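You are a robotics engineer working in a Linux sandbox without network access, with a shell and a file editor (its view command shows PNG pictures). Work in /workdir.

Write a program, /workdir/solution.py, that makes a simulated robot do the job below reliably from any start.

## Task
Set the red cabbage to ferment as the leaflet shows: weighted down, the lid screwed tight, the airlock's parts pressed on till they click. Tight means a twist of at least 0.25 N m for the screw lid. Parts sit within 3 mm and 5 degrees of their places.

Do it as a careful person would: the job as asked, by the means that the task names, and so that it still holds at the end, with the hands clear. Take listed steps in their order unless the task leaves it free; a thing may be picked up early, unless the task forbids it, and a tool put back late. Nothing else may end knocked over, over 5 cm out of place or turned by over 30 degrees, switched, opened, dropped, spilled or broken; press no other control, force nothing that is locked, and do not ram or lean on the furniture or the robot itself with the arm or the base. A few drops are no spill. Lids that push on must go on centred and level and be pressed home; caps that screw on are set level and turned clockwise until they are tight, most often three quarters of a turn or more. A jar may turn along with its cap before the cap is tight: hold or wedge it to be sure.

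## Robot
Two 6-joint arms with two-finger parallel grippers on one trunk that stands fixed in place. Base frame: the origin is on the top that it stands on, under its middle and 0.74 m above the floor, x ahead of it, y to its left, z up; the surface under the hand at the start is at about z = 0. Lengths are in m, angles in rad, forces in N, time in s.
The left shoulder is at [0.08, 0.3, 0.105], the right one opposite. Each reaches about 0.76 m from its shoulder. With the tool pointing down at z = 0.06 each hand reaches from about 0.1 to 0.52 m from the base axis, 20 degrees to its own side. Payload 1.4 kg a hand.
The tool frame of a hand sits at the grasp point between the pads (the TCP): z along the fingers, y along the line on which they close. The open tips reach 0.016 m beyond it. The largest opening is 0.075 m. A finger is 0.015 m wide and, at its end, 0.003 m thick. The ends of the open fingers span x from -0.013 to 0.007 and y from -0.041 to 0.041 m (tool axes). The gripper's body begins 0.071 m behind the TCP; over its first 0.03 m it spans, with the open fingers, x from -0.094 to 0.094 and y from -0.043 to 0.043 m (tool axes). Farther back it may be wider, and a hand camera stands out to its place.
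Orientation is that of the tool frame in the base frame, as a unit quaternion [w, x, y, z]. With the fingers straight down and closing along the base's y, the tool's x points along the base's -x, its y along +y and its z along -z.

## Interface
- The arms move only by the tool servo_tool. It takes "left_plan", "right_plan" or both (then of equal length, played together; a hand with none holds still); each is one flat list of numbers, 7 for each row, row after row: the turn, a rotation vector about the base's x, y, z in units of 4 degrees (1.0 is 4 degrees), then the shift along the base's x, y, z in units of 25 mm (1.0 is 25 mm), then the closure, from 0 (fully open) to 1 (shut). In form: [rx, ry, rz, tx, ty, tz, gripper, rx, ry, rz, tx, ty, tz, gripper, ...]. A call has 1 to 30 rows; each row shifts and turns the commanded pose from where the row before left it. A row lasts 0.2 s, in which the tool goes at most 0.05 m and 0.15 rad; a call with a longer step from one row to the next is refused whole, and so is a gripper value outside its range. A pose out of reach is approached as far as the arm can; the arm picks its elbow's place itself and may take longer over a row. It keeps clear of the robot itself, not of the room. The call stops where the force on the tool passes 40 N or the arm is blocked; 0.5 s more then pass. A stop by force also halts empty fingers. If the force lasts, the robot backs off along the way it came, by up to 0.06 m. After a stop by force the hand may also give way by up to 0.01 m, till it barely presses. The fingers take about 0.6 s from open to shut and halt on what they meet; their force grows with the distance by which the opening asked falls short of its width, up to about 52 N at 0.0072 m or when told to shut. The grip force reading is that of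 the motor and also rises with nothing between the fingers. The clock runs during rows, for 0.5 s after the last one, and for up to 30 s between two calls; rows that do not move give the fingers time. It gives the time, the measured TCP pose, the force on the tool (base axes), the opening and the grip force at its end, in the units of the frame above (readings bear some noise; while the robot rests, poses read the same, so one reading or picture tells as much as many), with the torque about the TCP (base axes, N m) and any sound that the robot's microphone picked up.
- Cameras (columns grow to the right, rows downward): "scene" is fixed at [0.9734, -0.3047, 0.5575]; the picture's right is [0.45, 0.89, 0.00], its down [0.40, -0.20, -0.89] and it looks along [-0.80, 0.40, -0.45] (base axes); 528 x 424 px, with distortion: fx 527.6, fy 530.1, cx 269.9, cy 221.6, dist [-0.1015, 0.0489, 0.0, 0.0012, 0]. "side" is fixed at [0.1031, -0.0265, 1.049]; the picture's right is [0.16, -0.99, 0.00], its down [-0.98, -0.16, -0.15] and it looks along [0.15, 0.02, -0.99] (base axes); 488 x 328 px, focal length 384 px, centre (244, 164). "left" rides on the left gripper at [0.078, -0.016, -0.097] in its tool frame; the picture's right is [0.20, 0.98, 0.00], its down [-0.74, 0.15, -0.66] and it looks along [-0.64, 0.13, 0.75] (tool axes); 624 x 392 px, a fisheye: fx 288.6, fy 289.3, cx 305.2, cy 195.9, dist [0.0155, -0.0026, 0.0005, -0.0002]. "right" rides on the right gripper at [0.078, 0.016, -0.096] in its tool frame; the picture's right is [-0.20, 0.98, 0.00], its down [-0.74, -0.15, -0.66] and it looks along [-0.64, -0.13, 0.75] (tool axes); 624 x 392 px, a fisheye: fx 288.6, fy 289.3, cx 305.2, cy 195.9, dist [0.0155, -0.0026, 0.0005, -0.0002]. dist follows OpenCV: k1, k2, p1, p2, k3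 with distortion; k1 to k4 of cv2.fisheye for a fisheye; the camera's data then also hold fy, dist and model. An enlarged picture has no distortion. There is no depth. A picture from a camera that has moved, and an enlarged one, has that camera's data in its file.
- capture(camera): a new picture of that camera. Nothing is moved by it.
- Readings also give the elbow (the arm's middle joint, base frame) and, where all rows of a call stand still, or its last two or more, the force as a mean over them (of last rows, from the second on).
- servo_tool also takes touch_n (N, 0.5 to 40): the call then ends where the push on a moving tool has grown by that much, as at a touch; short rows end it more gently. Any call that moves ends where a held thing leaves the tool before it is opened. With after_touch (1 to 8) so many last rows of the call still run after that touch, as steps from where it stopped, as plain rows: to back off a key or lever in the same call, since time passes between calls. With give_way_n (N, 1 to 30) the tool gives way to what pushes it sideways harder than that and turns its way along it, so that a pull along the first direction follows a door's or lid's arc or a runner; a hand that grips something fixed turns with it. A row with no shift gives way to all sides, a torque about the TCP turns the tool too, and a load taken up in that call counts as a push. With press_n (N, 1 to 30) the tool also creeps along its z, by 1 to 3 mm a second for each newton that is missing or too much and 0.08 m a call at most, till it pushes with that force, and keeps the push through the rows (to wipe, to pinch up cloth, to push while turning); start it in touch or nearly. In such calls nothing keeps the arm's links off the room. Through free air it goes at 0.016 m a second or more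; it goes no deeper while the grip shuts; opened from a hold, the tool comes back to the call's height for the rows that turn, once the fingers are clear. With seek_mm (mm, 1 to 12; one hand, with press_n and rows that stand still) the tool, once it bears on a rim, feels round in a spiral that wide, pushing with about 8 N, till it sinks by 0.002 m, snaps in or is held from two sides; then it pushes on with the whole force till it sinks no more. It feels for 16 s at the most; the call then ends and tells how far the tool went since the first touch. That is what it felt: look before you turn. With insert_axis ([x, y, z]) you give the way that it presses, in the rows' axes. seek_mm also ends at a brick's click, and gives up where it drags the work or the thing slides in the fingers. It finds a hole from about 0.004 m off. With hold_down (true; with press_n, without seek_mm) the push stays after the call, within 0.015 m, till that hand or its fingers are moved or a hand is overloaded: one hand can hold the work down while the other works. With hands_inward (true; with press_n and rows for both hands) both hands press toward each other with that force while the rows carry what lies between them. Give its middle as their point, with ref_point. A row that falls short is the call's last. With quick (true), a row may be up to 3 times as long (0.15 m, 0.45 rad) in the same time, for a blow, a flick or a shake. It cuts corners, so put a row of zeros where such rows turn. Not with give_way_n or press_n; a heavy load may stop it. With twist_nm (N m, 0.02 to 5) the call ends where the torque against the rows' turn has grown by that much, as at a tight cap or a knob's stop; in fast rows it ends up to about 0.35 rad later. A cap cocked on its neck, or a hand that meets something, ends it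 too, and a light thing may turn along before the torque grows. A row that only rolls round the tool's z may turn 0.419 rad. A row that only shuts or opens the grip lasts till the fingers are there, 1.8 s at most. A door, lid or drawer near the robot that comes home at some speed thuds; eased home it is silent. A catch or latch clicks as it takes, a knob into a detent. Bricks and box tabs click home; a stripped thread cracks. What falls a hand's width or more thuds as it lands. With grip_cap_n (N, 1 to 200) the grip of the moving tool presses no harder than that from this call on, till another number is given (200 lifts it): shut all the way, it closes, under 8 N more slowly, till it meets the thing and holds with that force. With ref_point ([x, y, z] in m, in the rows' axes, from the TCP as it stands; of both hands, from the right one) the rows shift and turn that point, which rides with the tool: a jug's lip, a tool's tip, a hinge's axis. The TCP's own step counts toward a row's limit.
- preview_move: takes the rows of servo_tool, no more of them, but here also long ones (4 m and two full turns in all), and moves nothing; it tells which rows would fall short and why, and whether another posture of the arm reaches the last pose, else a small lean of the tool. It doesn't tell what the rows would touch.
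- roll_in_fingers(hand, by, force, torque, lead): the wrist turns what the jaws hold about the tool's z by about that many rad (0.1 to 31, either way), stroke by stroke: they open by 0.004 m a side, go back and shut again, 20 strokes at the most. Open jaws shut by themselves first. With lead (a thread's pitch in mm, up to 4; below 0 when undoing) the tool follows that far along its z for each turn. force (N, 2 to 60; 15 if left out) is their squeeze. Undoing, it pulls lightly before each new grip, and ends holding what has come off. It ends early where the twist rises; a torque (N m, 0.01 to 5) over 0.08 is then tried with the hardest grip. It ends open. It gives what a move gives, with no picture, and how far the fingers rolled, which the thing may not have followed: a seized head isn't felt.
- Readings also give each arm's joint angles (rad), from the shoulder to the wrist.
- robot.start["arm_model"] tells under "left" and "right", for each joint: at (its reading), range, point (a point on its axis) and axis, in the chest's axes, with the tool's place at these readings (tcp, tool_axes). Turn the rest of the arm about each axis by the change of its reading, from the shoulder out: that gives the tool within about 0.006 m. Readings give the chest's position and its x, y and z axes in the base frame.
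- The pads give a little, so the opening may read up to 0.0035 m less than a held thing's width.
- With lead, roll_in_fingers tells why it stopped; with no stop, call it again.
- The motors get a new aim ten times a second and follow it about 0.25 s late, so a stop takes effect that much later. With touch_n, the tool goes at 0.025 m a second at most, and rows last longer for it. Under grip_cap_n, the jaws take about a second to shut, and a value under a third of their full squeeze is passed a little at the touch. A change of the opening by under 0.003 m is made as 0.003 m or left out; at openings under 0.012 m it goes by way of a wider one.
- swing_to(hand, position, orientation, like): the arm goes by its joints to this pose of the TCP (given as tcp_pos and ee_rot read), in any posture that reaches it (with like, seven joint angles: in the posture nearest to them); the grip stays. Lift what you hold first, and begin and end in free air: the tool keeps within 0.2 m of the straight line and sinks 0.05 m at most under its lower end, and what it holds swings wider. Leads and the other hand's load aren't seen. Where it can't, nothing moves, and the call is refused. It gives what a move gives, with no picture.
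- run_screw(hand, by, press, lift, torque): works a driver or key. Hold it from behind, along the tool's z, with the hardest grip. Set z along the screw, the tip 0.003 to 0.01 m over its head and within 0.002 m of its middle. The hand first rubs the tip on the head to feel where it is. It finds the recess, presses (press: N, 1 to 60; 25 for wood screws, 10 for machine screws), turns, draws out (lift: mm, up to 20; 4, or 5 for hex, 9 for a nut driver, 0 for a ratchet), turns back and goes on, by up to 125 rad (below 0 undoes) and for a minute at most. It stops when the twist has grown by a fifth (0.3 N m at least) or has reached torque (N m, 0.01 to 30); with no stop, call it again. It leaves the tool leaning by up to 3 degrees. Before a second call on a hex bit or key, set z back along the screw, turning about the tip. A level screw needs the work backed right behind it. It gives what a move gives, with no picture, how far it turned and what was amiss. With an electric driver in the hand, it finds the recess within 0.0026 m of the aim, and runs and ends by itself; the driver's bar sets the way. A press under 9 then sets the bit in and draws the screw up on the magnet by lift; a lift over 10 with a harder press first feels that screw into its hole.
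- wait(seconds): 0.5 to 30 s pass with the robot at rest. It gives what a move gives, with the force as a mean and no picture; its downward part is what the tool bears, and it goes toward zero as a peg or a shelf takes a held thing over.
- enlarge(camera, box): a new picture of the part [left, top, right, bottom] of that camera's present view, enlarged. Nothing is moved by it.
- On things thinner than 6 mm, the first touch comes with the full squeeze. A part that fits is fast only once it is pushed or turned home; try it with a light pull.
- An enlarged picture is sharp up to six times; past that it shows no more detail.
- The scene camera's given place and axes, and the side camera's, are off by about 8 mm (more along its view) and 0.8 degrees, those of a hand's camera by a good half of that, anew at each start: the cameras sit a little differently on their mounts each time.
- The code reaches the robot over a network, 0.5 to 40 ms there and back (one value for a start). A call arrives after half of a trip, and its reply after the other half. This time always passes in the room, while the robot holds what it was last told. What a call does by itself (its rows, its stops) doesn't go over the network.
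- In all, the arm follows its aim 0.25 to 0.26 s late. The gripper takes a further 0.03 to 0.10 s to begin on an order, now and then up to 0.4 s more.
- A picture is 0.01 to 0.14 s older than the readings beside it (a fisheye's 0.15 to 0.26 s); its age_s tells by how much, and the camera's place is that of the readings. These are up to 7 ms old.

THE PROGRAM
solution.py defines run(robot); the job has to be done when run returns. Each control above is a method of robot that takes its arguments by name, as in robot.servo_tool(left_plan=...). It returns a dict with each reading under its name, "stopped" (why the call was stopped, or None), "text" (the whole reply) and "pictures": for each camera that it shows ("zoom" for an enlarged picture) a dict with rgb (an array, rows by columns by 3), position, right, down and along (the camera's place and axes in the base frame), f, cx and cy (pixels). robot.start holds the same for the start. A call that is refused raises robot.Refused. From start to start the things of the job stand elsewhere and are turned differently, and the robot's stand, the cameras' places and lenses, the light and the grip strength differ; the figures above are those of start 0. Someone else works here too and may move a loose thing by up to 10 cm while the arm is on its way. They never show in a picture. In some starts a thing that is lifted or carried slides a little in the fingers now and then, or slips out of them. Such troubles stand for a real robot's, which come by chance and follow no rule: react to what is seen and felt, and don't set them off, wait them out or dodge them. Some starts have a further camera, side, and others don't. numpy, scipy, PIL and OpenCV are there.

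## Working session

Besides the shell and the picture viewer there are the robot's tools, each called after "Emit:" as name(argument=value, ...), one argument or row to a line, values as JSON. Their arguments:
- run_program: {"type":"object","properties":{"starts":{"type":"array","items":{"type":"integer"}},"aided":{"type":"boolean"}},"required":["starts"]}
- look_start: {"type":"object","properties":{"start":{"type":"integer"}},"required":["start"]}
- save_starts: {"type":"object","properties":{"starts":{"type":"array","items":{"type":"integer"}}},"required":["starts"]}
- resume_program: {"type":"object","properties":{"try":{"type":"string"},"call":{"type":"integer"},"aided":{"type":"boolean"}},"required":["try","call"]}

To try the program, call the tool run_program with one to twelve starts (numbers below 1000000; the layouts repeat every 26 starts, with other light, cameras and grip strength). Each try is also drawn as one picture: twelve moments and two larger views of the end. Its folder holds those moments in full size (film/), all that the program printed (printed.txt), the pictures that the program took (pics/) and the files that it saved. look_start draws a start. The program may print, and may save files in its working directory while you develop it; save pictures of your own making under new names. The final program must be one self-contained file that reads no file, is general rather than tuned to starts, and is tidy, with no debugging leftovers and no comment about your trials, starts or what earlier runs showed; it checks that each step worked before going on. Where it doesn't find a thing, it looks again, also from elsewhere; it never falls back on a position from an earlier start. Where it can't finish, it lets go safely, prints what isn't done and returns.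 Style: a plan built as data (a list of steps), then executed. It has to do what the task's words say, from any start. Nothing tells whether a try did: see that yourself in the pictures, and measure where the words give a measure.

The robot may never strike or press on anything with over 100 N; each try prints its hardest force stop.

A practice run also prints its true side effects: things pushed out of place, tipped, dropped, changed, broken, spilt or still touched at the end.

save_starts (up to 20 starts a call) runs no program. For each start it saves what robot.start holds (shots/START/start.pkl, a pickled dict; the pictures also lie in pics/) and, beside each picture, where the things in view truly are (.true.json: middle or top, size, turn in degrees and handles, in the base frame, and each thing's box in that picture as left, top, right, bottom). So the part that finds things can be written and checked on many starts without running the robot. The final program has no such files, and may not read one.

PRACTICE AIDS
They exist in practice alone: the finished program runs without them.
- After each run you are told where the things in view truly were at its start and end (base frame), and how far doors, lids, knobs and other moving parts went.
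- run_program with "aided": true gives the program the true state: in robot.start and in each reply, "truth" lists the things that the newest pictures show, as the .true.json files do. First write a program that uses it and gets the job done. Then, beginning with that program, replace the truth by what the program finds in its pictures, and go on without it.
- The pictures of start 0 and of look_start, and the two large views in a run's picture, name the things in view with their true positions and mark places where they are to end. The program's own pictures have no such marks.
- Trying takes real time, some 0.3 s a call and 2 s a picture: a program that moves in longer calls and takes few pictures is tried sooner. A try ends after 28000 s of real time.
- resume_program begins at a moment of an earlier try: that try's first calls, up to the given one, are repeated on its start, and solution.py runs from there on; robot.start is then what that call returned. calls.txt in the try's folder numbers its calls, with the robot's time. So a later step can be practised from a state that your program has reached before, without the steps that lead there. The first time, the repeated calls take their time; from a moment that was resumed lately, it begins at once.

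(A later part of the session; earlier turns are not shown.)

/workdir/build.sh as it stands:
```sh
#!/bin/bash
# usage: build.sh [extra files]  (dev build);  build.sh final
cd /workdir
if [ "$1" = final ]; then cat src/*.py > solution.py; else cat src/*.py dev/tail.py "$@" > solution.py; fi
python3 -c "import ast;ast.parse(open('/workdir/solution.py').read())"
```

```bash
cd /workdir && cat src/e_pilot.py src/f_lookout.py
```

```text
# ---------------------------------------------------------------- moving among the things

@dataclass
class Route:
    cost: float          # the room that it lacks, and a little for its detour
    heights: np.ndarray  # to which the tool rises at either end
    detour: np.ndarray   # of the joints halfway
    postures: list


class Pilot:
    """Takes the tools to true poses, clear of all that is known."""
    ROOM = 25 * MM   # a gap that is wide enough not to matter
    # Off the board other things may stand: direction (x, y), distance from the jar, and height.
    OUTSKIRTS = [(1, 0, 0.18, 0.07), (1, 0, 0.20, 0.13), (1, 0, 0.23, 0.27), (0, -1, 0.43, 0.13),
                 (0, 1, 0.52, 2.0)]
    # Lamps may hang over the table's far corners: the wrist stays short of this plane on its side.
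    OVERHEAD = np.array([0.64, 0.69, 0.34]), 0.70

    def __init__(self, world):
        self.world = world

    def columns(self, but=()):
        """What stands in the way, as upright cylinders (x, y, radius, top)."""
        fallen = [part for part in self.world.known() if part.fallen]
        floor = min([BOARD_TOP] + [part.shape.span(part.pose)[0] for part in fallen])
        rows = [(0, 0, 2.0, floor), (0, 0, 0.06, 2.0)]
        rows += [(*arm.foot[:2], 0.052, 0.135) for arm in self.world.arms]
        rows += [(*place[:2], 33 * MM, BLOCK_TOP) for place in self.world.sockets.values()]
        for x, y, distance, top in self.OUTSKIRTS if self.world.middle else ():
            middle, outward = self.world.middle.p[:2], np.array([x, y])
            for place in self.world.strays:   # there is room where a part could roll
                distance = max(distance, (place[:2] - middle) @ outward + min(top / 2, 0.07))
            rows.append((*middle + (distance + 3) * outward, 3, top))
        for part in self.world.known():
            if not part.holder and part not in but:
                lean = np.hypot(*part.pose.axis[:2])
                for radius, height in part.shape.shoulders:
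                    x, y, z = part.pose.outer(height * UP)
                    rows.append((x, y, radius, z + radius * lean))
        return np.array(rows)

    def body(self, arm, joints, opening):
        """The arm as groups of spheres: fingers, hand, forearm and what it carries."""
        links = arm.links(joints)
        tool = links[-1].moved(self.world.error(arm, joints))
        groups = [*arm.spheres(tool, opening), beads(links[2].p, links[4].p, 0.045)]
        if part := self.world.load(arm):
            rims = surround(tool @ part.pose, part.shape.radius, 0, part.shape.height)
            groups.append(np.c_[rims, np.zeros(len(rims))])
        return groups, beads(links[1].p, links[2].p, 0.04)

    def gaps(self, arm, postures, opening, but=()):
        """For each posture, the gap between each group of spheres and each obstacle."""
        columns = self.columns(but)
        other = self.world.partner(arm)
        groups, upper_arm = self.body(other, other.joints, other.opening)
        partner = np.vstack([*groups, upper_arm])
        normal, limit = self.OVERHEAD
        table = []
        for joints in postures:
            groups, upper_arm = self.body(arm, joints, opening)
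            row = [sphere_gap(groups[1], upper_arm),
                   limit - (groups[2] @ np.r_[normal * [1, arm.side, 1], 1]).max()]
            for spheres in groups:
                row += [*(column_gaps(spheres, columns) - spheres[:, 3:]).min(axis=0)]
                row += [] if other in but else [sphere_gap(spheres, partner)]
            table.append(row)
        return np.array(table)

    def awkwardness(self, arm, tools, opening=FULL_OPENING, but=(), joint_room=0.2):
        """A cost for these tool poses: infinite where they are out of reach or would collide."""
        postures, rooms = zip(*(arm.solve(self.world.reading_for(arm, tool)) for tool in tools))
        if min(rooms) < 0:
            return np.inf
        gaps = self.gaps(arm, postures, opening, but).min(axis=0)
        if gaps.min() < -2 * MM:
            return np.inf
        return (np.maximum(0, 1 - np.r_[gaps / self.ROOM, min(rooms) / joint_room]) ** 2).sum()

    def obscurity(self, arm, tool, part):
        """The share of a part that other things hide from the camera of a hand in this pose."""
        rim = surround(part.pose, part.shape.radius, 0.7 * part.shape.height, part.shape.height)
        rays = np.linspace(rim, (tool @ arm.mount).p, 20)[1:]
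        return (column_gaps(rays, self.columns([part])) < 0).any(axis=(0, 2)).mean()

    def route(self, arm, goal, opening):
        """Postures that lead up, across and down to the goal, no higher or wider than is needed."""
        ends, rooms = zip(arm.solve(arm.reading), arm.solve(goal))
        if rooms[1] < -arm.LIMIT_MARGIN:
            raise Setback(f"the {arm.name} hand cannot reach that far")
        wanted = np.minimum(self.gaps(arm, ends, opening).min(axis=0) - MM, self.ROOM)

        def trial(heights, detour=np.zeros(6)):
            rise, fall = (arm.ascent(*end) for end in zip(ends, np.minimum(heights, 0.38)))
            across = arm.within_limits(bow(rise[-1], fall[-1], detour))
            postures = [*rise, *across[1:-1], *fall[::-1]]
            lack = np.maximum(wanted - self.gaps(arm, postures, opening).min(axis=0), 0)
            cost = np.linalg.norm(lack) + 5 * MM * np.linalg.norm(detour)
            return Route(cost, heights, detour, postures)

        random, level = np.random.default_rng(0), max(arm.reading.p[2], goal.p[2])
        best = None
        for number in range(150):
            if number < 10:
                route = trial(np.full(2, level + 0.03 * number))
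            else:
                route = trial(random.normal(best.heights, 0.04), random.normal(best.detour, 0.12))
            if not best or route.cost < best.cost:
                if route.cost < 8 * MM and not arm.reaches(route.postures[1:]):
                    route.cost += 8 * MM
                best = route if not best or route.cost < best.cost else best
            if best.cost <= (1.5 + 0.06 * number) * MM:
                break
        if best.cost > 0.8 * self.ROOM:
            raise Setback(f"there is no free way for the {arm.name} hand")
        return best.postures

    def travel(self, arm, tool, opening=None):
        route = self.route(arm, self.world.reading_for(arm, tool), opening or arm.opening)
        if opening:
            arm.aim_opening(opening)
        arm.play([arm.links(joints)[-1] for joints in route[1:]], rest=2)
        if np.linalg.norm(arm.reading.p - arm.links(route[-1])[-1].p) > 30 * MM:
            raise Setback("the hand did not get there")

    def rise(self, arm, height):
        postures = arm.ascent(arm.solve(arm.reading)[0], arm.reading.p[2] + height)
        arm.play([arm.links(joints)[-1] for joints in postures[1:]], pace=9 * MM, rest=1)

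    def glide(self, arm, *tools, **options):
        return arm.play([self.world.reading_for(arm, tool) for tool in tools], **options)

    def settle(self, arm, tool, point=PADS, tolerance=0.7 * MM):
        """Works against the joints' friction until a point of the tool is where it should be."""
        for turn in range(6):
            now = self.world.tool(arm)
            place = now.outer(point)
            twist = np.r_[tool.outer(point) - place, now.twist_to(tool)[3:]]
            miss = np.linalg.norm(twist[:3] * [1, 1, 0.6])
            if miss > 4 * MM or np.linalg.norm(twist[3:]) > (1 + 0.3 * turn) * DEG:
                arm.play([arm.reading.moved(twist, place)], rest=1, pace=8 * MM)
            elif miss > tolerance:
                arm.nudge(twist[:3], place - now.p)
            else:
                return


def bow(a, b, detour):
    """Postures from a to b that start and end gently, and lie off the straight way by detour."""
    count = int((np.abs(b - a) + 2 * np.abs(detour)).max() / 0.055) + 2
    share = (1 - np.cos(np.linspace(0, np.pi, count)[:, None])) / 2
    return a + share * (b - a) + np.sin(np.pi * share) * detour


def beads(a, b, radius):
    return np.c_[np.linspace(a, b, 7), np.full(7, radius)]


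def column_gaps(points, columns):
    aside = np.linalg.norm(points[..., None, :2] - columns[:, :2], axis=-1) - columns[:, 2]
    above = points[..., 2:3] - columns[:, 3]
    return np.where((aside > 0) & (above > 0), np.hypot(aside, above), np.maximum(aside, above))


def sphere_gap(some, others):
    between = np.linalg.norm(some[:, None, :3] - others[:, :3], axis=2)
    return (between - some[:, 3:] - others[:, 3]).min()


def cheapest(cost, middle, stride, count):
    """The least cost, and its angle, among angles around a preferred one."""
    turns = stride * np.arange(-count, count + 1)
    return min((cost(middle + turn) + 0.2 * turn ** 2, middle + turn) for turn in turns)


# ---------------------------------------------------------------- looking

class Lookout:
    """Decides which pictures to take, and from where."""
    # x, y toward the arm's own side, z, tilt and roll in degrees
    STATIONS = [(0.22, 0.26, 0.21, 20, 35), (0.22, 0.32, 0.20, 20, 100), (0.26, 0.13, 0.23, 18, 70),
                (0.27, 0.15, 0.23, 18, -100), (0.22, 0.32, 0.20, 20, -70), (0.36, 0.28, 0.20, 18, 20),
                (0.245, 0.45, 0.22, 22, 0)]
    WIDE = np.array([(-0.68, 0, 1), (0.68, 0, 1), (0, -0.8, 1), (0, 0.25, 1)])

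    def __init__(self, world, pilot):
        self.world, self.pilot = world, pilot

    def close_up(self, arm, parts):
        points = [surround(self.world.pose(part), part.shape.radius + 16 * MM, -10 * MM,
                           part.shape.height + 10 * MM) for part in parts]
        return self.world.photograph(arm, np.vstack(points))

    def track(self, arm, view, part):
        """Sees a part in a view, also if it has slid or been pushed a little."""
        if self.world.observe(arm, view, part):
            return True
        before = self.world.covariance.copy()
        self.world.strain(arm)
        self.world.unsettle(part, 4 if part.holder else 7)
        if self.world.observe(arm, view, part, World.CLEAR_SUPPORT):
            return True
        self.world.covariance = before
        return False

    def locate(self, arm, part):
        view = self.close_up(arm, [part])
        if not self.track(arm, view, part):
            place = part.shape.middle(part.pose)
            self.world.forget(part)
            if part.fallen:
                self.scan(arm)
                part.mirages += [] if part.pose else [place]
            raise Setback(f"the {part.name} is not where it was")
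        if part.fallen and len(part.kind.leans) > 1:
            self.world.check_ends(arm, view, part)

    def watch(self, arm, part, base):
        """Looks at a part and its base. Gives those that were seen."""
        view = self.close_up(arm, [part, base])
        order = [part, base] if part.holder is arm else [base, part]
        return {each for each in order if self.track(arm, view, each)}

    def watch_with_both(self, worker, part, base):
        onlooker = self.world.partner(worker)
        self.stand_by(onlooker)
        return self.watch(onlooker, part, base) | self.watch(worker, part, base)

    def scan(self, arm):
        """Takes a wide picture, and looks in it for the parts that are missing."""
        world = self.world
        view = world.photograph(arm, world.camera(arm).outer(self.WIDE))
        world.observe_fingers(arm, view)
        for part in world.known():
            if world.in_plain_view(arm, view, part):
                world.observe(arm, view, part, 0.55)
        surest_first = lambda part: (not part.kind.hue, -part.kind.plain, -part.shape.radius)
        for part in sorted(world.missing(), key=surest_first):
            if poses := world.discover(arm, view, part):
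                self.confirm(arm, part, poses)

    def confirm(self, arm, part, poses):
        """Decides by a close look which of these poses a missing part has, if any."""
        world, part.pose = self.world, poses[0]
        view = self.close_up(arm, [part])
        for pose in world.sift(arm, view, part, poses)[:1] if part.fallen else poses[:1]:
            world.suppose(part, pose, 8 * MM)
            if world.observe(arm, view, part, World.CLEAR_SUPPORT):
                world.welcome(part)
            else:
                part.pose = None

    def station(self, arm, number):
        x, y, z, tilt, roll = self.STATIONS[number]
        place = np.array([x, y * arm.side, z])
        roll = rot([0, 0, arm.side * roll * DEG])
        return Pose(place, attitude(arm.heading(place), tilt * DEG) @ roll)

    def stand_by(self, arm):
        """Takes the idle hand to where it sees the jar's top across the other hand's view."""
        jar = self.world.parts["jar"].pose.p

        def post(heading):
            place = jar + [-0.19 * np.cos(heading), -0.19 * np.sin(heading), 0.23]
            outward = rot(10 * DEG * np.cross(unit(place - arm.foot - place[2] * UP), UP))
            return Pose(place, outward @ attitude(heading, 24 * DEG))

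        def cost(heading):
            return self.pilot.awkwardness(arm, [post(heading)])

        tool = self.world.tool(arm)
        nearest = post(np.arctan2(jar[1] - tool.p[1], jar[0] - tool.p[0]))
        if tool.distance(nearest, lever=0.2) > 40 * MM:
            _, heading = cheapest(cost, arm.heading(jar) - arm.side * 10 * DEG, 10 * DEG, 5)
            self.pilot.travel(arm, post(heading), FULL_OPENING)

    def make_way(self, arm, part):
        """Takes the idle hand to where it does not hinder the other one in fetching a part."""
        if np.linalg.norm(part.pose.p - arm.foot) < 0.3:
            self.pilot.travel(arm, self.station(arm, -1))
        else:
            self.stand_by(arm)

    def search(self, first, needed):
        """Goes from station to station, beginning with this arm, while a needed part is missing."""
        if all(part.pose for part in needed):
            return
        tour = list(product(range(len(self.STATIONS)), (first, self.world.partner(first))))
        if any(part.fallen for part in needed):
            tour.sort(key=lambda stop: stop[1] is not first)
        for number, arm in tour:
            station = self.station(arm, number)
            if self.world.missing() and self.pilot.awkwardness(arm, [station]) < 3:
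                self.pilot.travel(arm, station, None if self.world.load(arm) else FULL_OPENING)
                self.scan(arm)
        for part in needed:
            if not part.pose:
                part.fallen, part.mirages, part.misses = not part.fitted, [], part.misses + 1
                trouble = Setback if part.misses < 3 else Impasse
                raise trouble(f"the {part.name} is nowhere to be seen")
```

```bash
cd /workdir && cat src/g_job.py; cat sb.sh sm.sh; cat dev/tail.py
```

```text
# ---------------------------------------------------------------- handling a part

def hold_of(kind, spin, tilt, side):
    """The tool's pose in the frame of a part that it holds."""
    axes = attitude(spin, tilt)
    pads = kind.grip_height * MM * UP + side * kind.grip_side * MM * axes[:, 1]
    return Pose(pads - axes @ PADS, axes)


@dataclass
class Grasp:
    taking: Pose    # the tool in the part's frame where the part waits
    putting: Pose   # the same where the part is to go
    offers: int = 0


class Hands:
    """Takes parts and lets go of them."""
    FIRM_TILT = 57 * DEG   # held more from the side, a part cannot be pushed hard

    def __init__(self, world, pilot, lookout):
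        self.world, self.pilot, self.lookout = world, pilot, lookout

    def ways_to_take(self, arm, part, tilt, side):
        """The holds at this tilt in which the part can be taken, with their costs."""
        across = attitude(arm.heading(part.pose.p), 0)[:, 1]
        lowest = part.shape.span(part.pose)[0] + 8 * MM   # for a pad
        for spin in np.arange(0, 360, 12) * DEG:
            tool = part.pose @ hold_of(part.kind, spin, tilt, side)
            turn, lean = angle_between(tool.R[:, 1], across), angle_between(tool.axis, -UP)
            slant = abs(tool.R[2, 1])   # of the line on which the fingers close
            if turn > 112 * DEG or lean > 63 * DEG or slant > 0.4:
                continue
            lift = max(0, lowest + slant * part.opening() / 2 - tool.outer(PADS)[2])
            tool += lift * UP
            cost = self.pilot.awkwardness(arm, [tool, tool + 35 * MM * UP], part.opening(),
                                          [part, *self.world.arms])
            if cost < np.inf:
                repeats = sum(np.linalg.norm(rotvec(tool.R @ R.T)) < 0.35 for R in part.tried)
                cost += 3 * self.pilot.obscurity(arm, tool + 12 * MM * UP, part)
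                cost += 3 * abs(tilt) + 4 * slant + 0.5 * lift / MM + 0.2 * turn ** 2
                yield cost + 0.3 * repeats ** 2, part.pose.inverse() @ tool

    def way_to_put(self, arm, part, step, tilt, side):
        """The best hold at this tilt in which the part can be put in, with its cost."""
        base = self.world.parts[step.base].pose
        ignored = [part, *self.world.arms, *self.world.assembly()]
        sweep = step.sweep if tilt < self.FIRM_TILT else 0

        def cost(spin):
            tools = [hold_of(part.kind, spin + turn, tilt, side) + base.outer(height * MM * UP)
                     for height in (step.mouth + 24, step.seat) for turn in {-sweep / 2, sweep / 2}]
            return self.pilot.awkwardness(arm, tools, part.opening(), ignored,
                                          0.3 if step.action == "press" else 0.15)

        least, spin = cheapest(cost, arm.heading(base.p), 15 * DEG, 1)
        return least, hold_of(part.kind, spin - sweep / 2, tilt, side)

    def choose_grasp(self, arm, part, step=None):
        """The best grasp for taking a part and, if a step is given, for putting it in."""
        tilts = sorted(np.arange(-180, 180, 10) * DEG, key=abs)
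        if step:
            tilts = np.arange(0, 72 * DEG if part.fallen else self.FIRM_TILT, 5 * DEG)
        options = []
        for tilt in tilts:
            for side in (-1, 1) if part.kind.grip_side else (0,):
                extra, putting = self.way_to_put(arm, part, step, tilt, side) if step else (0, None)
                if extra < np.inf and part.fitted:
                    options.append((3 * tilt + extra, Grasp(putting, putting)))
                elif extra < np.inf:
                    options += [(cost + extra, Grasp(taking, putting))
                                for cost, taking in self.ways_to_take(arm, part, tilt, side)]
            if len(options) > 45:
                break
        for _, grasp in sorted(options, key=lambda option: option[0]):
            nearest = part.pose @ grasp.taking + 6 * MM * unit(arm.foot - part.pose.p)
            joints = arm.solve(self.world.reading_for(arm, nearest))[0]
            if arm.reaches(arm.ascent(joints, nearest.p[2] + 40 * MM)[::-1]):
                return grasp
        return None

    def pick_up(self, arm, part, grasp):
        cleared = [] if part.fallen or part.kind.rest else [part.pose.p]
        self.take(arm, part, grasp)
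        self.world.cleared += cleared
        self.pilot.rise(arm, (40 if part.kind.rest else 15) * MM)

    def take(self, arm, part, grasp):
        """Comes down on a part, looking at it on the way, and grips it."""
        part.grasp, hold = grasp, grasp.taking
        hover = self.world.top_near(part) + 30 * MM - (part.pose @ hold).outer(PADS)[2]
        part.tried.append((part.pose @ hold).R)
        self.pilot.travel(arm, part.pose @ hold + hover * UP, part.opening())
        for heights in ((hover, 12 * MM), (12 * MM, MM)):
            expected = part.pose @ hold
            self.world.unsettle(part)
            self.lookout.locate(arm, part)
            if expected.distance(part.pose @ hold, lever=60 * MM) > 12 * MM:
                raise Setback(f"the {part.name} has moved")
            tools = [part.pose @ hold + height * UP for height in heights]
            self.pilot.glide(arm, *tools, pace=10 * MM, rest=1)
        self.seize(arm, part, hold)

    def seize(self, arm, part, hold):
        """Shuts the fingers on a part, which brings it midway between them."""
        self.pilot.settle(arm, part.pose @ hold, tolerance=MM)
        arm.grip(part.kind.grip_force)
        if not part.fills(arm.opening):
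            arm.open(max(part.opening(), arm.opening + 8 * MM))
            self.world.forget(part)
            raise Setback(f"the fingers missed the {part.name}")
        held = self.world.tool(arm).inverse() @ part.pose
        aside = held.outer(hold.outer(PADS))[1]
        self.world.put(part, held + [0, -aside, 0], np.zeros((6, 6)), holder=arm)
        self.world.unsettle(part, 0.7)

    def let_go(self, part, base, height, gap):
        """Opens the fingers; the part should come to rest this high over its base's foot."""
        part.holder.open(part.opening(gap))
        self.world.strain(part.holder)
        self.world.put(part, Pose(base.pose.outer(height * MM * UP)), World.DROP, base=base)

    def ways_to_set_down(self, arm, part):
        """Poses for a held part in the cleared places, each with the cost of taking it from there."""
        for place, turn, tilt in product(self.world.cleared, np.arange(-100, 101, 20) * DEG,
                                         np.arange(-40, 61, 5) * DEG):
            axes = attitude(arm.heading(place) + turn, tilt) @ part.pose.R
            across = attitude(arm.heading(place), 0)[:, 1]
            handy = [UP] if 0 in part.kind.leans else [across, -across]
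            cost = 6 * min(angle_between(axes[:, 2], axis) for axis in handy) + 0.2 * turn ** 2
            cost += 10 * abs(np.linalg.norm(place - arm.foot) - 0.28)
            yield cost, part.shape.resting(axes, place)

    def set_down(self, part):
        """Sets a part down where and how it is easiest to take again."""
        arm, least, pose = part.holder, np.inf, None
        for cost, option in sorted(self.ways_to_set_down(arm, part), key=lambda way: way[0]):
            if cost < least:
                tool = option @ part.pose.inverse()
                cost += self.pilot.awkwardness(arm, [tool + 3 * MM * UP, tool + 40 * MM * UP])
            if cost < least:
                least, pose = cost, option
        if not pose:
            raise Setback(f"there is no place to set the {part.name} down")
        tool = pose @ part.pose.inverse()
        self.pilot.travel(arm, tool + 40 * MM * UP)
        self.pilot.glide(arm, tool + 40 * MM * UP, tool + 3 * MM * UP, pace=8 * MM, rest=1)
        arm.open(part.opening())
        part.fallen = angle_between(pose.axis, UP) > 20 * DEG
        upright = Pose([*part.shape.middle(pose)[:2], BOARD_TOP])
        self.world.suppose(part, pose if part.fallen else upright, 3 * MM)
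        self.pilot.rise(arm, 30 * MM)


# ---------------------------------------------------------------- the job

class Job:
    ATTEMPTS = 12
    LEAD = 4.2 * MM                     # of the lid's thread
    TWIST = 0.4                         # N m, well over what counts as tight
    PUSHES = (10, 15, 19, 22, 25, 28)   # N, tried in turn on a push fit

    def __init__(self, robot):
        self.troubles = (Setback, robot.Refused)
        self.world = World([Arm(robot, "left"), Arm(robot, "right")])
        self.pilot = Pilot(self.world)
        self.lookout = Lookout(self.world, self.pilot)
        self.hands = Hands(self.world, self.pilot, self.lookout)
        self.worker = self.world.arms[0]

    def fetch(self, part, step):
        """Picks the part up, with the nearer hand if that one can."""
        for arm in sorted(self.world.arms, key=lambda a: np.linalg.norm(a.foot - part.pose.p)):
            self.worker = arm
            self.lookout.make_way(self.world.partner(arm), part)
            if grasp := self.hands.choose_grasp(arm, part, step):
                return self.hands.pick_up(arm, part, grasp)
            if grasp := self.hands.choose_grasp(arm, part):
                self.hands.pick_up(arm, part, grasp)
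                self.hands.set_down(part)
                raise Setback(f"the {part.name} lay awkwardly and had to be moved first")
        self.world.disbelieve(part)
        raise Setback(f"no hand reaches the {part.name}")

    def regrip(self, part, step):
        """Takes hold of a part that is in its base already."""
        grasp = self.hands.choose_grasp(self.worker, part, step)
        if not grasp:
            raise Setback(f"the hand does not reach the {part.name}")
        self.hands.take(self.worker, part, grasp)

    def tool_for(self, part, base, height, turn=0.0):
        """The tool's pose that holds the part upright at a height over the base's foot."""
        axes = rot(turn * UP) @ part.grasp.putting.R
        axes = turn_onto(axes @ part.pose.axis, UP) @ axes
        return Pose(base.pose.outer(height * MM * UP) - axes @ part.pose.p, axes)

    def offer(self, part, base, step):
        """Brings the part right over its base; one that has to be turned, each time otherwise."""
        world, arm = self.world, part.holder
        turn = step.sweep / 3 * (part.grasp.offers % 4) if step.action == "press" else 0
        self.pilot.travel(arm, self.tool_for(part, base, step.mouth + 22, turn))
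        for height, doubt in ((step.mouth + 9, 1), (step.mouth + 2.5, 0.4)):
            world.unsettle(base, doubt)
            world.unsettle(part, doubt)
            seen = self.lookout.watch_with_both(arm, part, base)
            if base not in seen:
                world.forget(base)
            elif part not in seen:
                self.hands.set_down(part)
                world.lose(part)
            if len(seen) < 2:
                raise Setback(f"the {part.name} is not seen over the {base.name}")
            tool = self.tool_for(part, base, height, turn)
            self.pilot.settle(arm, tool, part.pose.p, 2 * doubt * MM)
        part.grasp.offers += 1
        arm.heard = ""

    def placing(self, part, base):
        """A part's height over its base's foot and offset from its axis (mm), and its lean."""
        pose = self.world.pose(part)
        x, y, z = base.pose.inner(pose.p) / MM
        return z, np.hypot(x, y), angle_between(pose.axis, UP)

    def is_in(self, part, base, step, depth=np.inf):
        """Whether the part is in its base as far as it goes freely, or at least by this depth."""
        height, offset, lean = self.placing(part, base)
        highest = max(step.mouth - depth, step.seat + step.fall + 3.5)
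        return step.seat - 8 < height < highest and offset < 5 and lean < 12 * DEG

    def lower(self, part, base, height):
        way = self.placing(part, base)[0] - height
        if way > 0.5:
            tool = self.world.tool(part.holder) + -way * MM * UP
            self.pilot.glide(part.holder, tool, pace=4 * MM, rest=1)

    def glance(self, part, base):
        """Has both hands see how a part sits on its base."""
        if part.holder:
            self.world.strain(part.holder)
            self.world.unsettle(part)
        self.world.unsettle(base, 0.4)
        return self.lookout.watch_with_both(self.worker, part, base)

    def insert(self, part, base, step):
        """Lowers the part as far as it goes freely, making sure that it has cleared the rim."""
        too_deep = max(0, part.kind.grip_height - part.pose.inner(PADS)[2] / MM)   # in the fingers
        lowest = min(step.seat + step.fall + too_deep, step.mouth - 5)
        self.lower(part, base, max(step.mouth - 9, lowest))
        self.glance(part, base)
        if not self.is_in(part, base, step, depth=3.2):
            raise Setback(f"the {part.name} is caught on the {base.name}")
        self.lower(part, base, lowest)

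    def lay(self, part, base, step):
        """Leaves the part on its seat and takes the hand up clear of it."""
        world, arm = self.world, part.holder
        self.hands.let_go(part, base, step.seat, step.ease)
        self.pilot.rise(arm, world.top_near(part) + 28 * MM - world.tool(arm).p[2])

    def bear_down(self, part, forces, turn=0.0):
        """Pushes on a part with each force in turn, twisting it on each time, until it clicks."""
        world, arm = self.world, part.holder
        tool, pivot, asked = world.tool(arm), world.pose(part).p, arm.reading
        for force in forces:
            turned = tool.moved(np.r_[0, 0, 0, turn * UP], pivot)
            reading = world.reading_for(arm, turned)
            if arm.has_heard_click() or arm.force > 30 or arm.solve(reading)[1] < 0:
                break
            tool, start, asked = turned, asked, arm.bearing_down(reading, force)
            arm.play([asked], start=start, pace=8 * MM, rest=1)
            tool.p[2] = min(tool.p[2], world.tool(arm).p[2] + force * arm.GIVE)
        arm.play([world.reading_for(arm, tool)], start=asked, pace=15 * MM)

    def press(self, part, base, step):
        """Pushes the part home. One that goes down without a click is twisted until it takes."""
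        firm = angle_between(part.grasp.putting.axis, -UP) < Hands.FIRM_TILT
        self.bear_down(part, self.PUSHES if firm else self.PUSHES[:2])
        if step.sweep and not part.holder.has_heard_click():
            self.bear_down(part, [8] * 9, step.sweep / 9)
        if not part.holder.has_heard_click():
            raise Setback(f"the {part.name} has not clicked")
        self.lay(part, base, step)

    def swing(self, arm, pivot, angle, lead=0.0):
        """Poses, as the motors read them, that swing the tool about an upright axis."""
        tool, count = self.world.tool(arm), int(abs(angle) / (6.5 * DEG)) + 2
        screw = np.r_[lead / (2 * np.pi) * UP, UP]
        return [self.world.reading_for(arm, tool.moved(turn * screw, pivot))
                for turn in np.linspace(0, angle, count)]

    def screw(self, part, base, step):
        """Turns the lid clockwise until it is tight. Bearing down on it keeps the jar still."""
        arm, world = part.holder, self.world
        for force in np.linspace(7, 20, 16):
            pivot = world.pose(part).outer(part.kind.grip_height * MM * UP)
            free = self.swing(arm, pivot, step.sweep, self.LEAD)
            loaded = [arm.bearing_down(pose, force) for pose in free]
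            arm.play(loaded[:1], start=free[0], pace=15 * MM)
            if arm.play(loaded[1:], start=loaded[0], twist_nm=self.TWIST)["stopped"]:
                return self.lay(part, base, step)
            arm.play(free[-1:], start=loaded[-1], pace=20 * MM)
            self.hands.let_go(part, base, self.placing(part, base)[0], 9)
            self.glance(part, base)
            back = self.swing(arm, part.pose.p, -step.sweep)
            arm.play([pose + 2 * MM * UP for pose in back], rest=1)
            self.lookout.watch(arm, part, base)
            self.hands.seize(arm, part, part.grasp.putting)
        raise Setback(f"the {part.name} does not get tight")

    def is_seated(self, part, base, step):
        if part not in self.glance(part, base):
            self.world.loosen([part], 16 * World.DROP)
            seen = self.glance(part, base)
            if not seen:
                self.world.forget(base)
            elif part not in seen:
                self.world.lose(part)
            if part not in seen:
                raise Setback(f"the {part.name} is not seen on the {base.name}")
        height, offset, lean = self.placing(part, base)
        proud = height + part.shape.radius / MM * np.sin(lean) - step.seat
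        return proud < max(3.5, 0.6 * step.fall) and offset < 5

    def recover(self, part, base, step):
        """After a setback, lets go of a part that is in its base, and notices one that slipped."""
        part.holder.play([], rest=6)
        slipped = not part.fills(part.holder.opening)
        over = base.pose and self.placing(part, base)[1] < 15
        if over and (slipped or self.is_in(part, base, step)):
            self.lay(part, base, step)
        elif slipped:
            self.world.lose(part)

    def carry_out(self, step):
        """Takes a step from whatever state it is in to its end."""
        part, base = self.world.parts[step.part], self.world.parts[step.base]
        if part.holder:
            self.recover(part, base, step)
        self.lookout.search(self.worker, [part, base])
        if part.fitted:
            if self.is_seated(part, base, step) and step.action == "lay":
                return
            self.regrip(part, step)
        elif not part.holder:
            self.fetch(part, step)
        if not self.is_in(part, base, step):
            self.offer(part, base, step)
        self.insert(part, base, step)
        getattr(self, step.action)(part, base, step)
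        if not self.is_seated(part, base, step):
            raise Setback(f"the {part.name} sits askew on the {base.name}")

    def achieve(self, step):
        for _ in range(self.ATTEMPTS):
            try:
                self.carry_out(step)
                return True
            except self.troubles as trouble:
                print(f"Setback with the {step.part}: {trouble}")
            except Impasse as impasse:
                print(f"Giving up: {impasse}")
                break
        return False

    def retire(self, arm):
        """Sets down what the hand still holds and takes it clear."""
        try:
            if part := self.world.load(arm):
                self.hands.set_down(part)
            self.pilot.travel(arm, self.lookout.station(arm, 0))
        except self.troubles as trouble:
            print(f"The {arm.name} hand could not withdraw: {trouble}")

    def work(self, plan):
        left = list(plan)
        while left and self.achieve(left[0]):
            left.pop(0)
        for arm in (self.worker, self.world.partner(self.worker)):
            self.retire(arm)
        print("Not done: " + ", ".join(step.part for step in left) if left else "Done.")


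def run(robot):
    Job(robot).work(PLAN)
#!/bin/bash
/workdir/sm.sh $1 | sed -E 's/(plat|weig|gask|lid|ring|bung|cup|floa|cap)@[0-9]+ //g; s/\[THUD[0-9]*\]//g; s/stopped in row [0-9]+ \([a-z]+ hand\): //; s/; the commanded.*//; s/dropped on purpose/DROP/; s/lay awkwardly and had to be moved first/awkward/; s/ the / /g' | cut -c1-90 | awk '/^---/{printf "\n%s",$0;next}{sub(/^ +/,""); printf " %s",$0}' | tr -s ' '; echo
#!/bin/bash
# summary of setbacks per run prefix
for d in /workdir/runs/$1*; do echo -n "--- $(basename $d) $(grep -E '^  #[0-9]+ t' $d/printed.txt | tail -1 | cut -c1-17) "; awk '{ if (match($0,/[#@][0-9]+/)) n=substr($0,RSTART+1,RLENGTH-1)+0; if ($0 ~ /^== carry_out/) printf "%s@%d ", substr($5,1,4), n; if ($0 ~ /SETBACK in carry_out/) {sub(/!! SETBACK in carry_out /,""); print "\n   !!" n, $0}; if ($0 ~ /heard: (thud|crack)/) printf "[THUD%d] ", n; if ($0 ~ /Error|Not done|Refused|^Done|could not withdraw/) print $0 }' $d/printed.txt | cut -c1-220; done


# ================================================================ development only
import pickle, time, traceback, os, base64
np.set_printoptions(precision=1, suppress=True, linewidth=220)
TRUE = {'jar': 'red cabbage jar', 'plate': 'press plate', 'weight': 'stoneware weight', 'gasket': 'silicone gasket', 'lid': 'screw lid', 'ring': 'month ring', 'bung': 'rubber bung', 'cup': 'airlock cup', 'float': 'airlock float', 'cap': 'airlock cap'}
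T0 = time.time()
class Spy:
    def __init__(s, robot):
        s.r, s.start, s.Refused, s.n, s.truth, s.calls, s.job, s.states = robot, robot.start, robot.Refused, 0, None, [], None, {}
    def __getattr__(s, name):
        def call(**k):
            s.n += 1
            r = getattr(s.r, name)(**k)
            if r.get('truth'): s.truth = r['truth']
            s.calls.append((s.n, name, k, {a: b for a, b in r.items() if a != 'pictures'}))
            if name == 'enlarge':
                s.pic = r['pictures']['zoom']
            elif name == 'servo_tool':
                h = 'left' if 'left_plan' in k else 'right'; rows = np.reshape(k[h + '_plan'], (-1, 7))
                extra = [l for l in r['text'].split('\n') if l and not l.startswith(('left_', 'right_', 'chest', 'clock', 'left joints', 'right joints'))]
                print(f"  #{s.n} t{r['clock']:.0f}/{time.time() - T0:.0f} {h[0]} n{len(rows)} d{rows[:, 3:6].sum(0) * 25} r{rows[:, :3].sum(0) * 4} -> {np.array(r[h + '_tcp_pos']) * 1e3} w{r[h + '_width'] * 1e3:.1f}/{r[h + '_finger_force']:.0f} F{np.array(r[h + '_wrist_force'])} T{r[h + '_torque']}", {a: b for a, b in k.items() if 'plan' not in a} or '', r['stopped'] or '', extra or '')
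            else:
                print(f'  #{s.n}', name, r['text'][:90] if name == 'preview_move' else k, r['stopped'])
            return r
        return call
def snapshot(job):
    w = job.world; nm = lambda x: x.name if x else None
    return pickle.dumps(dict(state=w.state, cov=w.covariance.astype('f8'), last=w.last_joints, sockets={p.name: v for p, v in w.sockets.items()}, sur=w.middle and w.middle.p, worker=job.worker.name, cleared=w.cleared, fallen=[n for n, p in w.parts.items() if p.fallen],
        parts={n: (p.pose and (p.pose.p, p.pose.R), nm(p.holder), p.fitted) for n, p in w.parts.items()},
        grasps={n: ('', p.grasp.taking.p, p.grasp.taking.R, p.grasp.putting.p, p.grasp.putting.R) for n, p in w.parts.items() if p.grasp and p.grasp.putting},
        arms={a.name: dict(closure=a.closure) for a in w.arms}))
def restore(job, blob):
    d = pickle.loads(blob); w = job.world; A = {a.name: a for a in w.arms}
    w.state, w.covariance, w.last_joints = d['state'], d['cov'], d['last']; job.worker = A[d.get('worker', 'left')]
    w.middle = None if d['sur'] is None or not len(d['sur']) else Pose(d['sur']) if len(d['sur']) == 3 else Pose([d['sur'][3][0], d['sur'][0][1], .012])
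    w.cleared = d.get('cleared') or [h[0] for n, h in d.get('homes', {}).items() if not w.parts[n].kind.rest]
    for n, p in w.parts.items(): p.fallen = n in d.get('fallen', ())
    w.sockets = {w.parts[n]: v for n, v in d['sockets'].items()}
    for n, (pose, h, f) in d['parts'].items():
        p = w.parts[n]; p.pose, p.holder, p.fitted = pose and Pose(*pose), A.get(h), f
    for n, g in d.get('grasps', {}).items(): w.parts[n].grasp = Grasp(Pose(g[1], g[2]), Pose(*g[3:]) if len(g) > 4 else Pose(R=g[3]))
    for n, a in d['arms'].items(): A[n].closure = a['closure']
def instrument(job, spy):
    w = job.world; spy.job = job; cur = {}
    def flush():
        if cur.get('im') is not None: cv2.imwrite('ov_%03d.jpg' % cur['n'], cur['im'][::-1, ::-1], [1, 88])
    op = w.photograph
    def photograph(arm, pts):
        flush(); v = op(arm, pts); v.n = spy.n; v.ov = np.ascontiguousarray(spy.pic['rgb'][..., ::-1]); cur.update(n=spy.n, im=v.ov)
        pickle.dump((snapshot(job), arm.name, {a.name: (a.reading.p, a.reading.R, a.joints, a.opening) for a in w.arms}, spy.pic, spy.truth), open('pic_%03d.pkl' % spy.n, 'wb'))
        return v
    w.photograph = photograph
    oc, oo = w.compare, w.observe
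    def compare(arm, view, part):
        r = oc(arm, view, part); cur['m'] = r
        if r[0].support > 0 and cur.get('draw'):
            seen = (w.camera(arm).inverse() @ w.pose(part)).moved(r[0].twist)
            for u in view.project(view.outline(part.shape, seen, w.screens(arm, part), 9)[0]): cv2.circle(view.ov, tuple(int(x * 8) for x in u), 7, (0, 255, 0) if r[0].support > .33 else (0, 0, 255), -1, cv2.LINE_AA, 3)
        return r
    def observe(arm, view, part, *a, **k):
        cur['draw'] = 1; ok = oo(arm, view, part, *a, **k); cur['draw'] = 0; m, _, doubt = cur['m']; P = w.pose(part); c = P.outer(part.shape.height / 2 * UP); msg = ''
        T = [t for t in spy.truth or [] if t['name'] == TRUE[part.name.split()[0]]]
        if T:
            t = min(T, key=lambda t: np.linalg.norm(c - t['centre'])); msg = f"err{(c - t['centre']) * 1e3} truetilt {t['tilt']} yaw {t.get('yaw')}"
        print(f"    @{view.n} {arm.name[0]} {part.name} {'ok' if ok else 'MISS'} s{m.support:.2f} x{m.twist @ np.linalg.solve(doubt, m.twist):.0f} tw{m.twist[:3] * 1e3}{m.twist[3:] / DEG} at{P.p * 1e3} lean{P.axis[:2] / DEG} {msg}")
        return ok
    w.compare, w.observe = compare, observe
    of = w.observe_fingers
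    def fingers(arm, view):
        ok = of(arm, view); print(f'    @{view.n} fingers', ok, w.state[w.at[arm.name, 'mount']][:3] * 1e3); return ok
    w.observe_fingers = fingers
    def wrap(owner, name):
        f = getattr(owner, name)
        def g(*a, **k):
            open('state_%03d.pkl' % spy.n, 'wb').write(snapshot(job))
            print(f'== {name} after #{spy.n}', getattr(a[0], 'name', getattr(a[0], 'part', '')) if a else '', 'cpu %.0f' % time.process_time())
            try: r = f(*a, **k)
            except Setback as e:
                print('!! SETBACK in', name, e); raise
            if name == 'is_seated': print('   SEAT', a[0].name, r, np.array(job.placing(*a[:2])) / [1, 1, DEG] - [a[2].seat, 0, 0])
            if isinstance(r, Grasp): print('   grasp', a[0].name, 'tilt %.0f' % (angle_between(r.taking.axis, -UP) / DEG), 'spin %.0f' % (np.arctan2(r.taking.axis[1], r.taking.axis[0]) / DEG))
            return r
        setattr(owner, name, g)
    for n in WRAP:
        for o in (job, job.hands):
            if hasattr(o, n): wrap(o, n)
    return flush
WRAP = ['carry_out', 'choose_grasp', 'take', 'offer', 'insert', 'lay', 'press', 'screw', 'is_seated', 'recover', 'retire', 'set_down', 'turn_over']
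RESUME = None
def experiment(job, spy): 
    if hasattr(job, 'work'): return job.work(PLAN)
    for step in PLAN:
        if not job.world.parts[step.part].fitted: job.carry_out(step)
def run(robot):
    global RESUME
    spy = Spy(robot)
    if isinstance(RESUME, list):
        RESUME = min(RESUME, key=lambda c: abs(next(r['clock'] for n, _, _, r in pickle.load(open(f'/workdir/runs/{c[0]}/calls.pkl', 'rb'))[::-1] if n <= c[1] and 'clock' in r) - robot.wait(seconds=0.5)['clock']))
    if RESUME:
        first = pickle.load(open(f'/workdir/runs/{RESUME[0]}/first.pkl', 'rb')); spy.start = first
    pickle.dump(spy.start, open('first.pkl', 'wb'))
    job = Job(spy)
    if RESUME:
        restore(job, open(f'/workdir/runs/{RESUME[0]}/state_%03d.pkl' % RESUME[1], 'rb').read()); spy.n = RESUME[1]
        r = spy.wait(seconds=0.5)
        for a in job.world.arms: a.note(r)
    flush = instrument(job, spy)
    try: experiment(job, spy)
    except Exception: print(traceback.format_exc()[-900:])
    finally:
        flush(); pickle.dump(spy.calls, open('calls.pkl', 'wb')); print(' ' * 2500 + '.')
```

```bash
cd /workdir && cp -r src src_v5 && ./build.sh final && wc solution.py && awk 'length>101' solution.py | wc -l && grep -n "open(\|pickle\|truth\|import " solution.py
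```

```text
 1729  9991 84120 solution.py
4
7:import re
8:from dataclasses import dataclass
9:from itertools import product
11:import cv2
12:import numpy as np
13:from scipy.spatial import ConvexHull
14:from scipy.spatial.transform import Rotation
658:    def open(self, opening):
1453:            arm.open(max(part.opening(), arm.opening + 8 * MM))
1463:        part.holder.open(part.opening(gap))
1492:        arm.open(part.opening())
```

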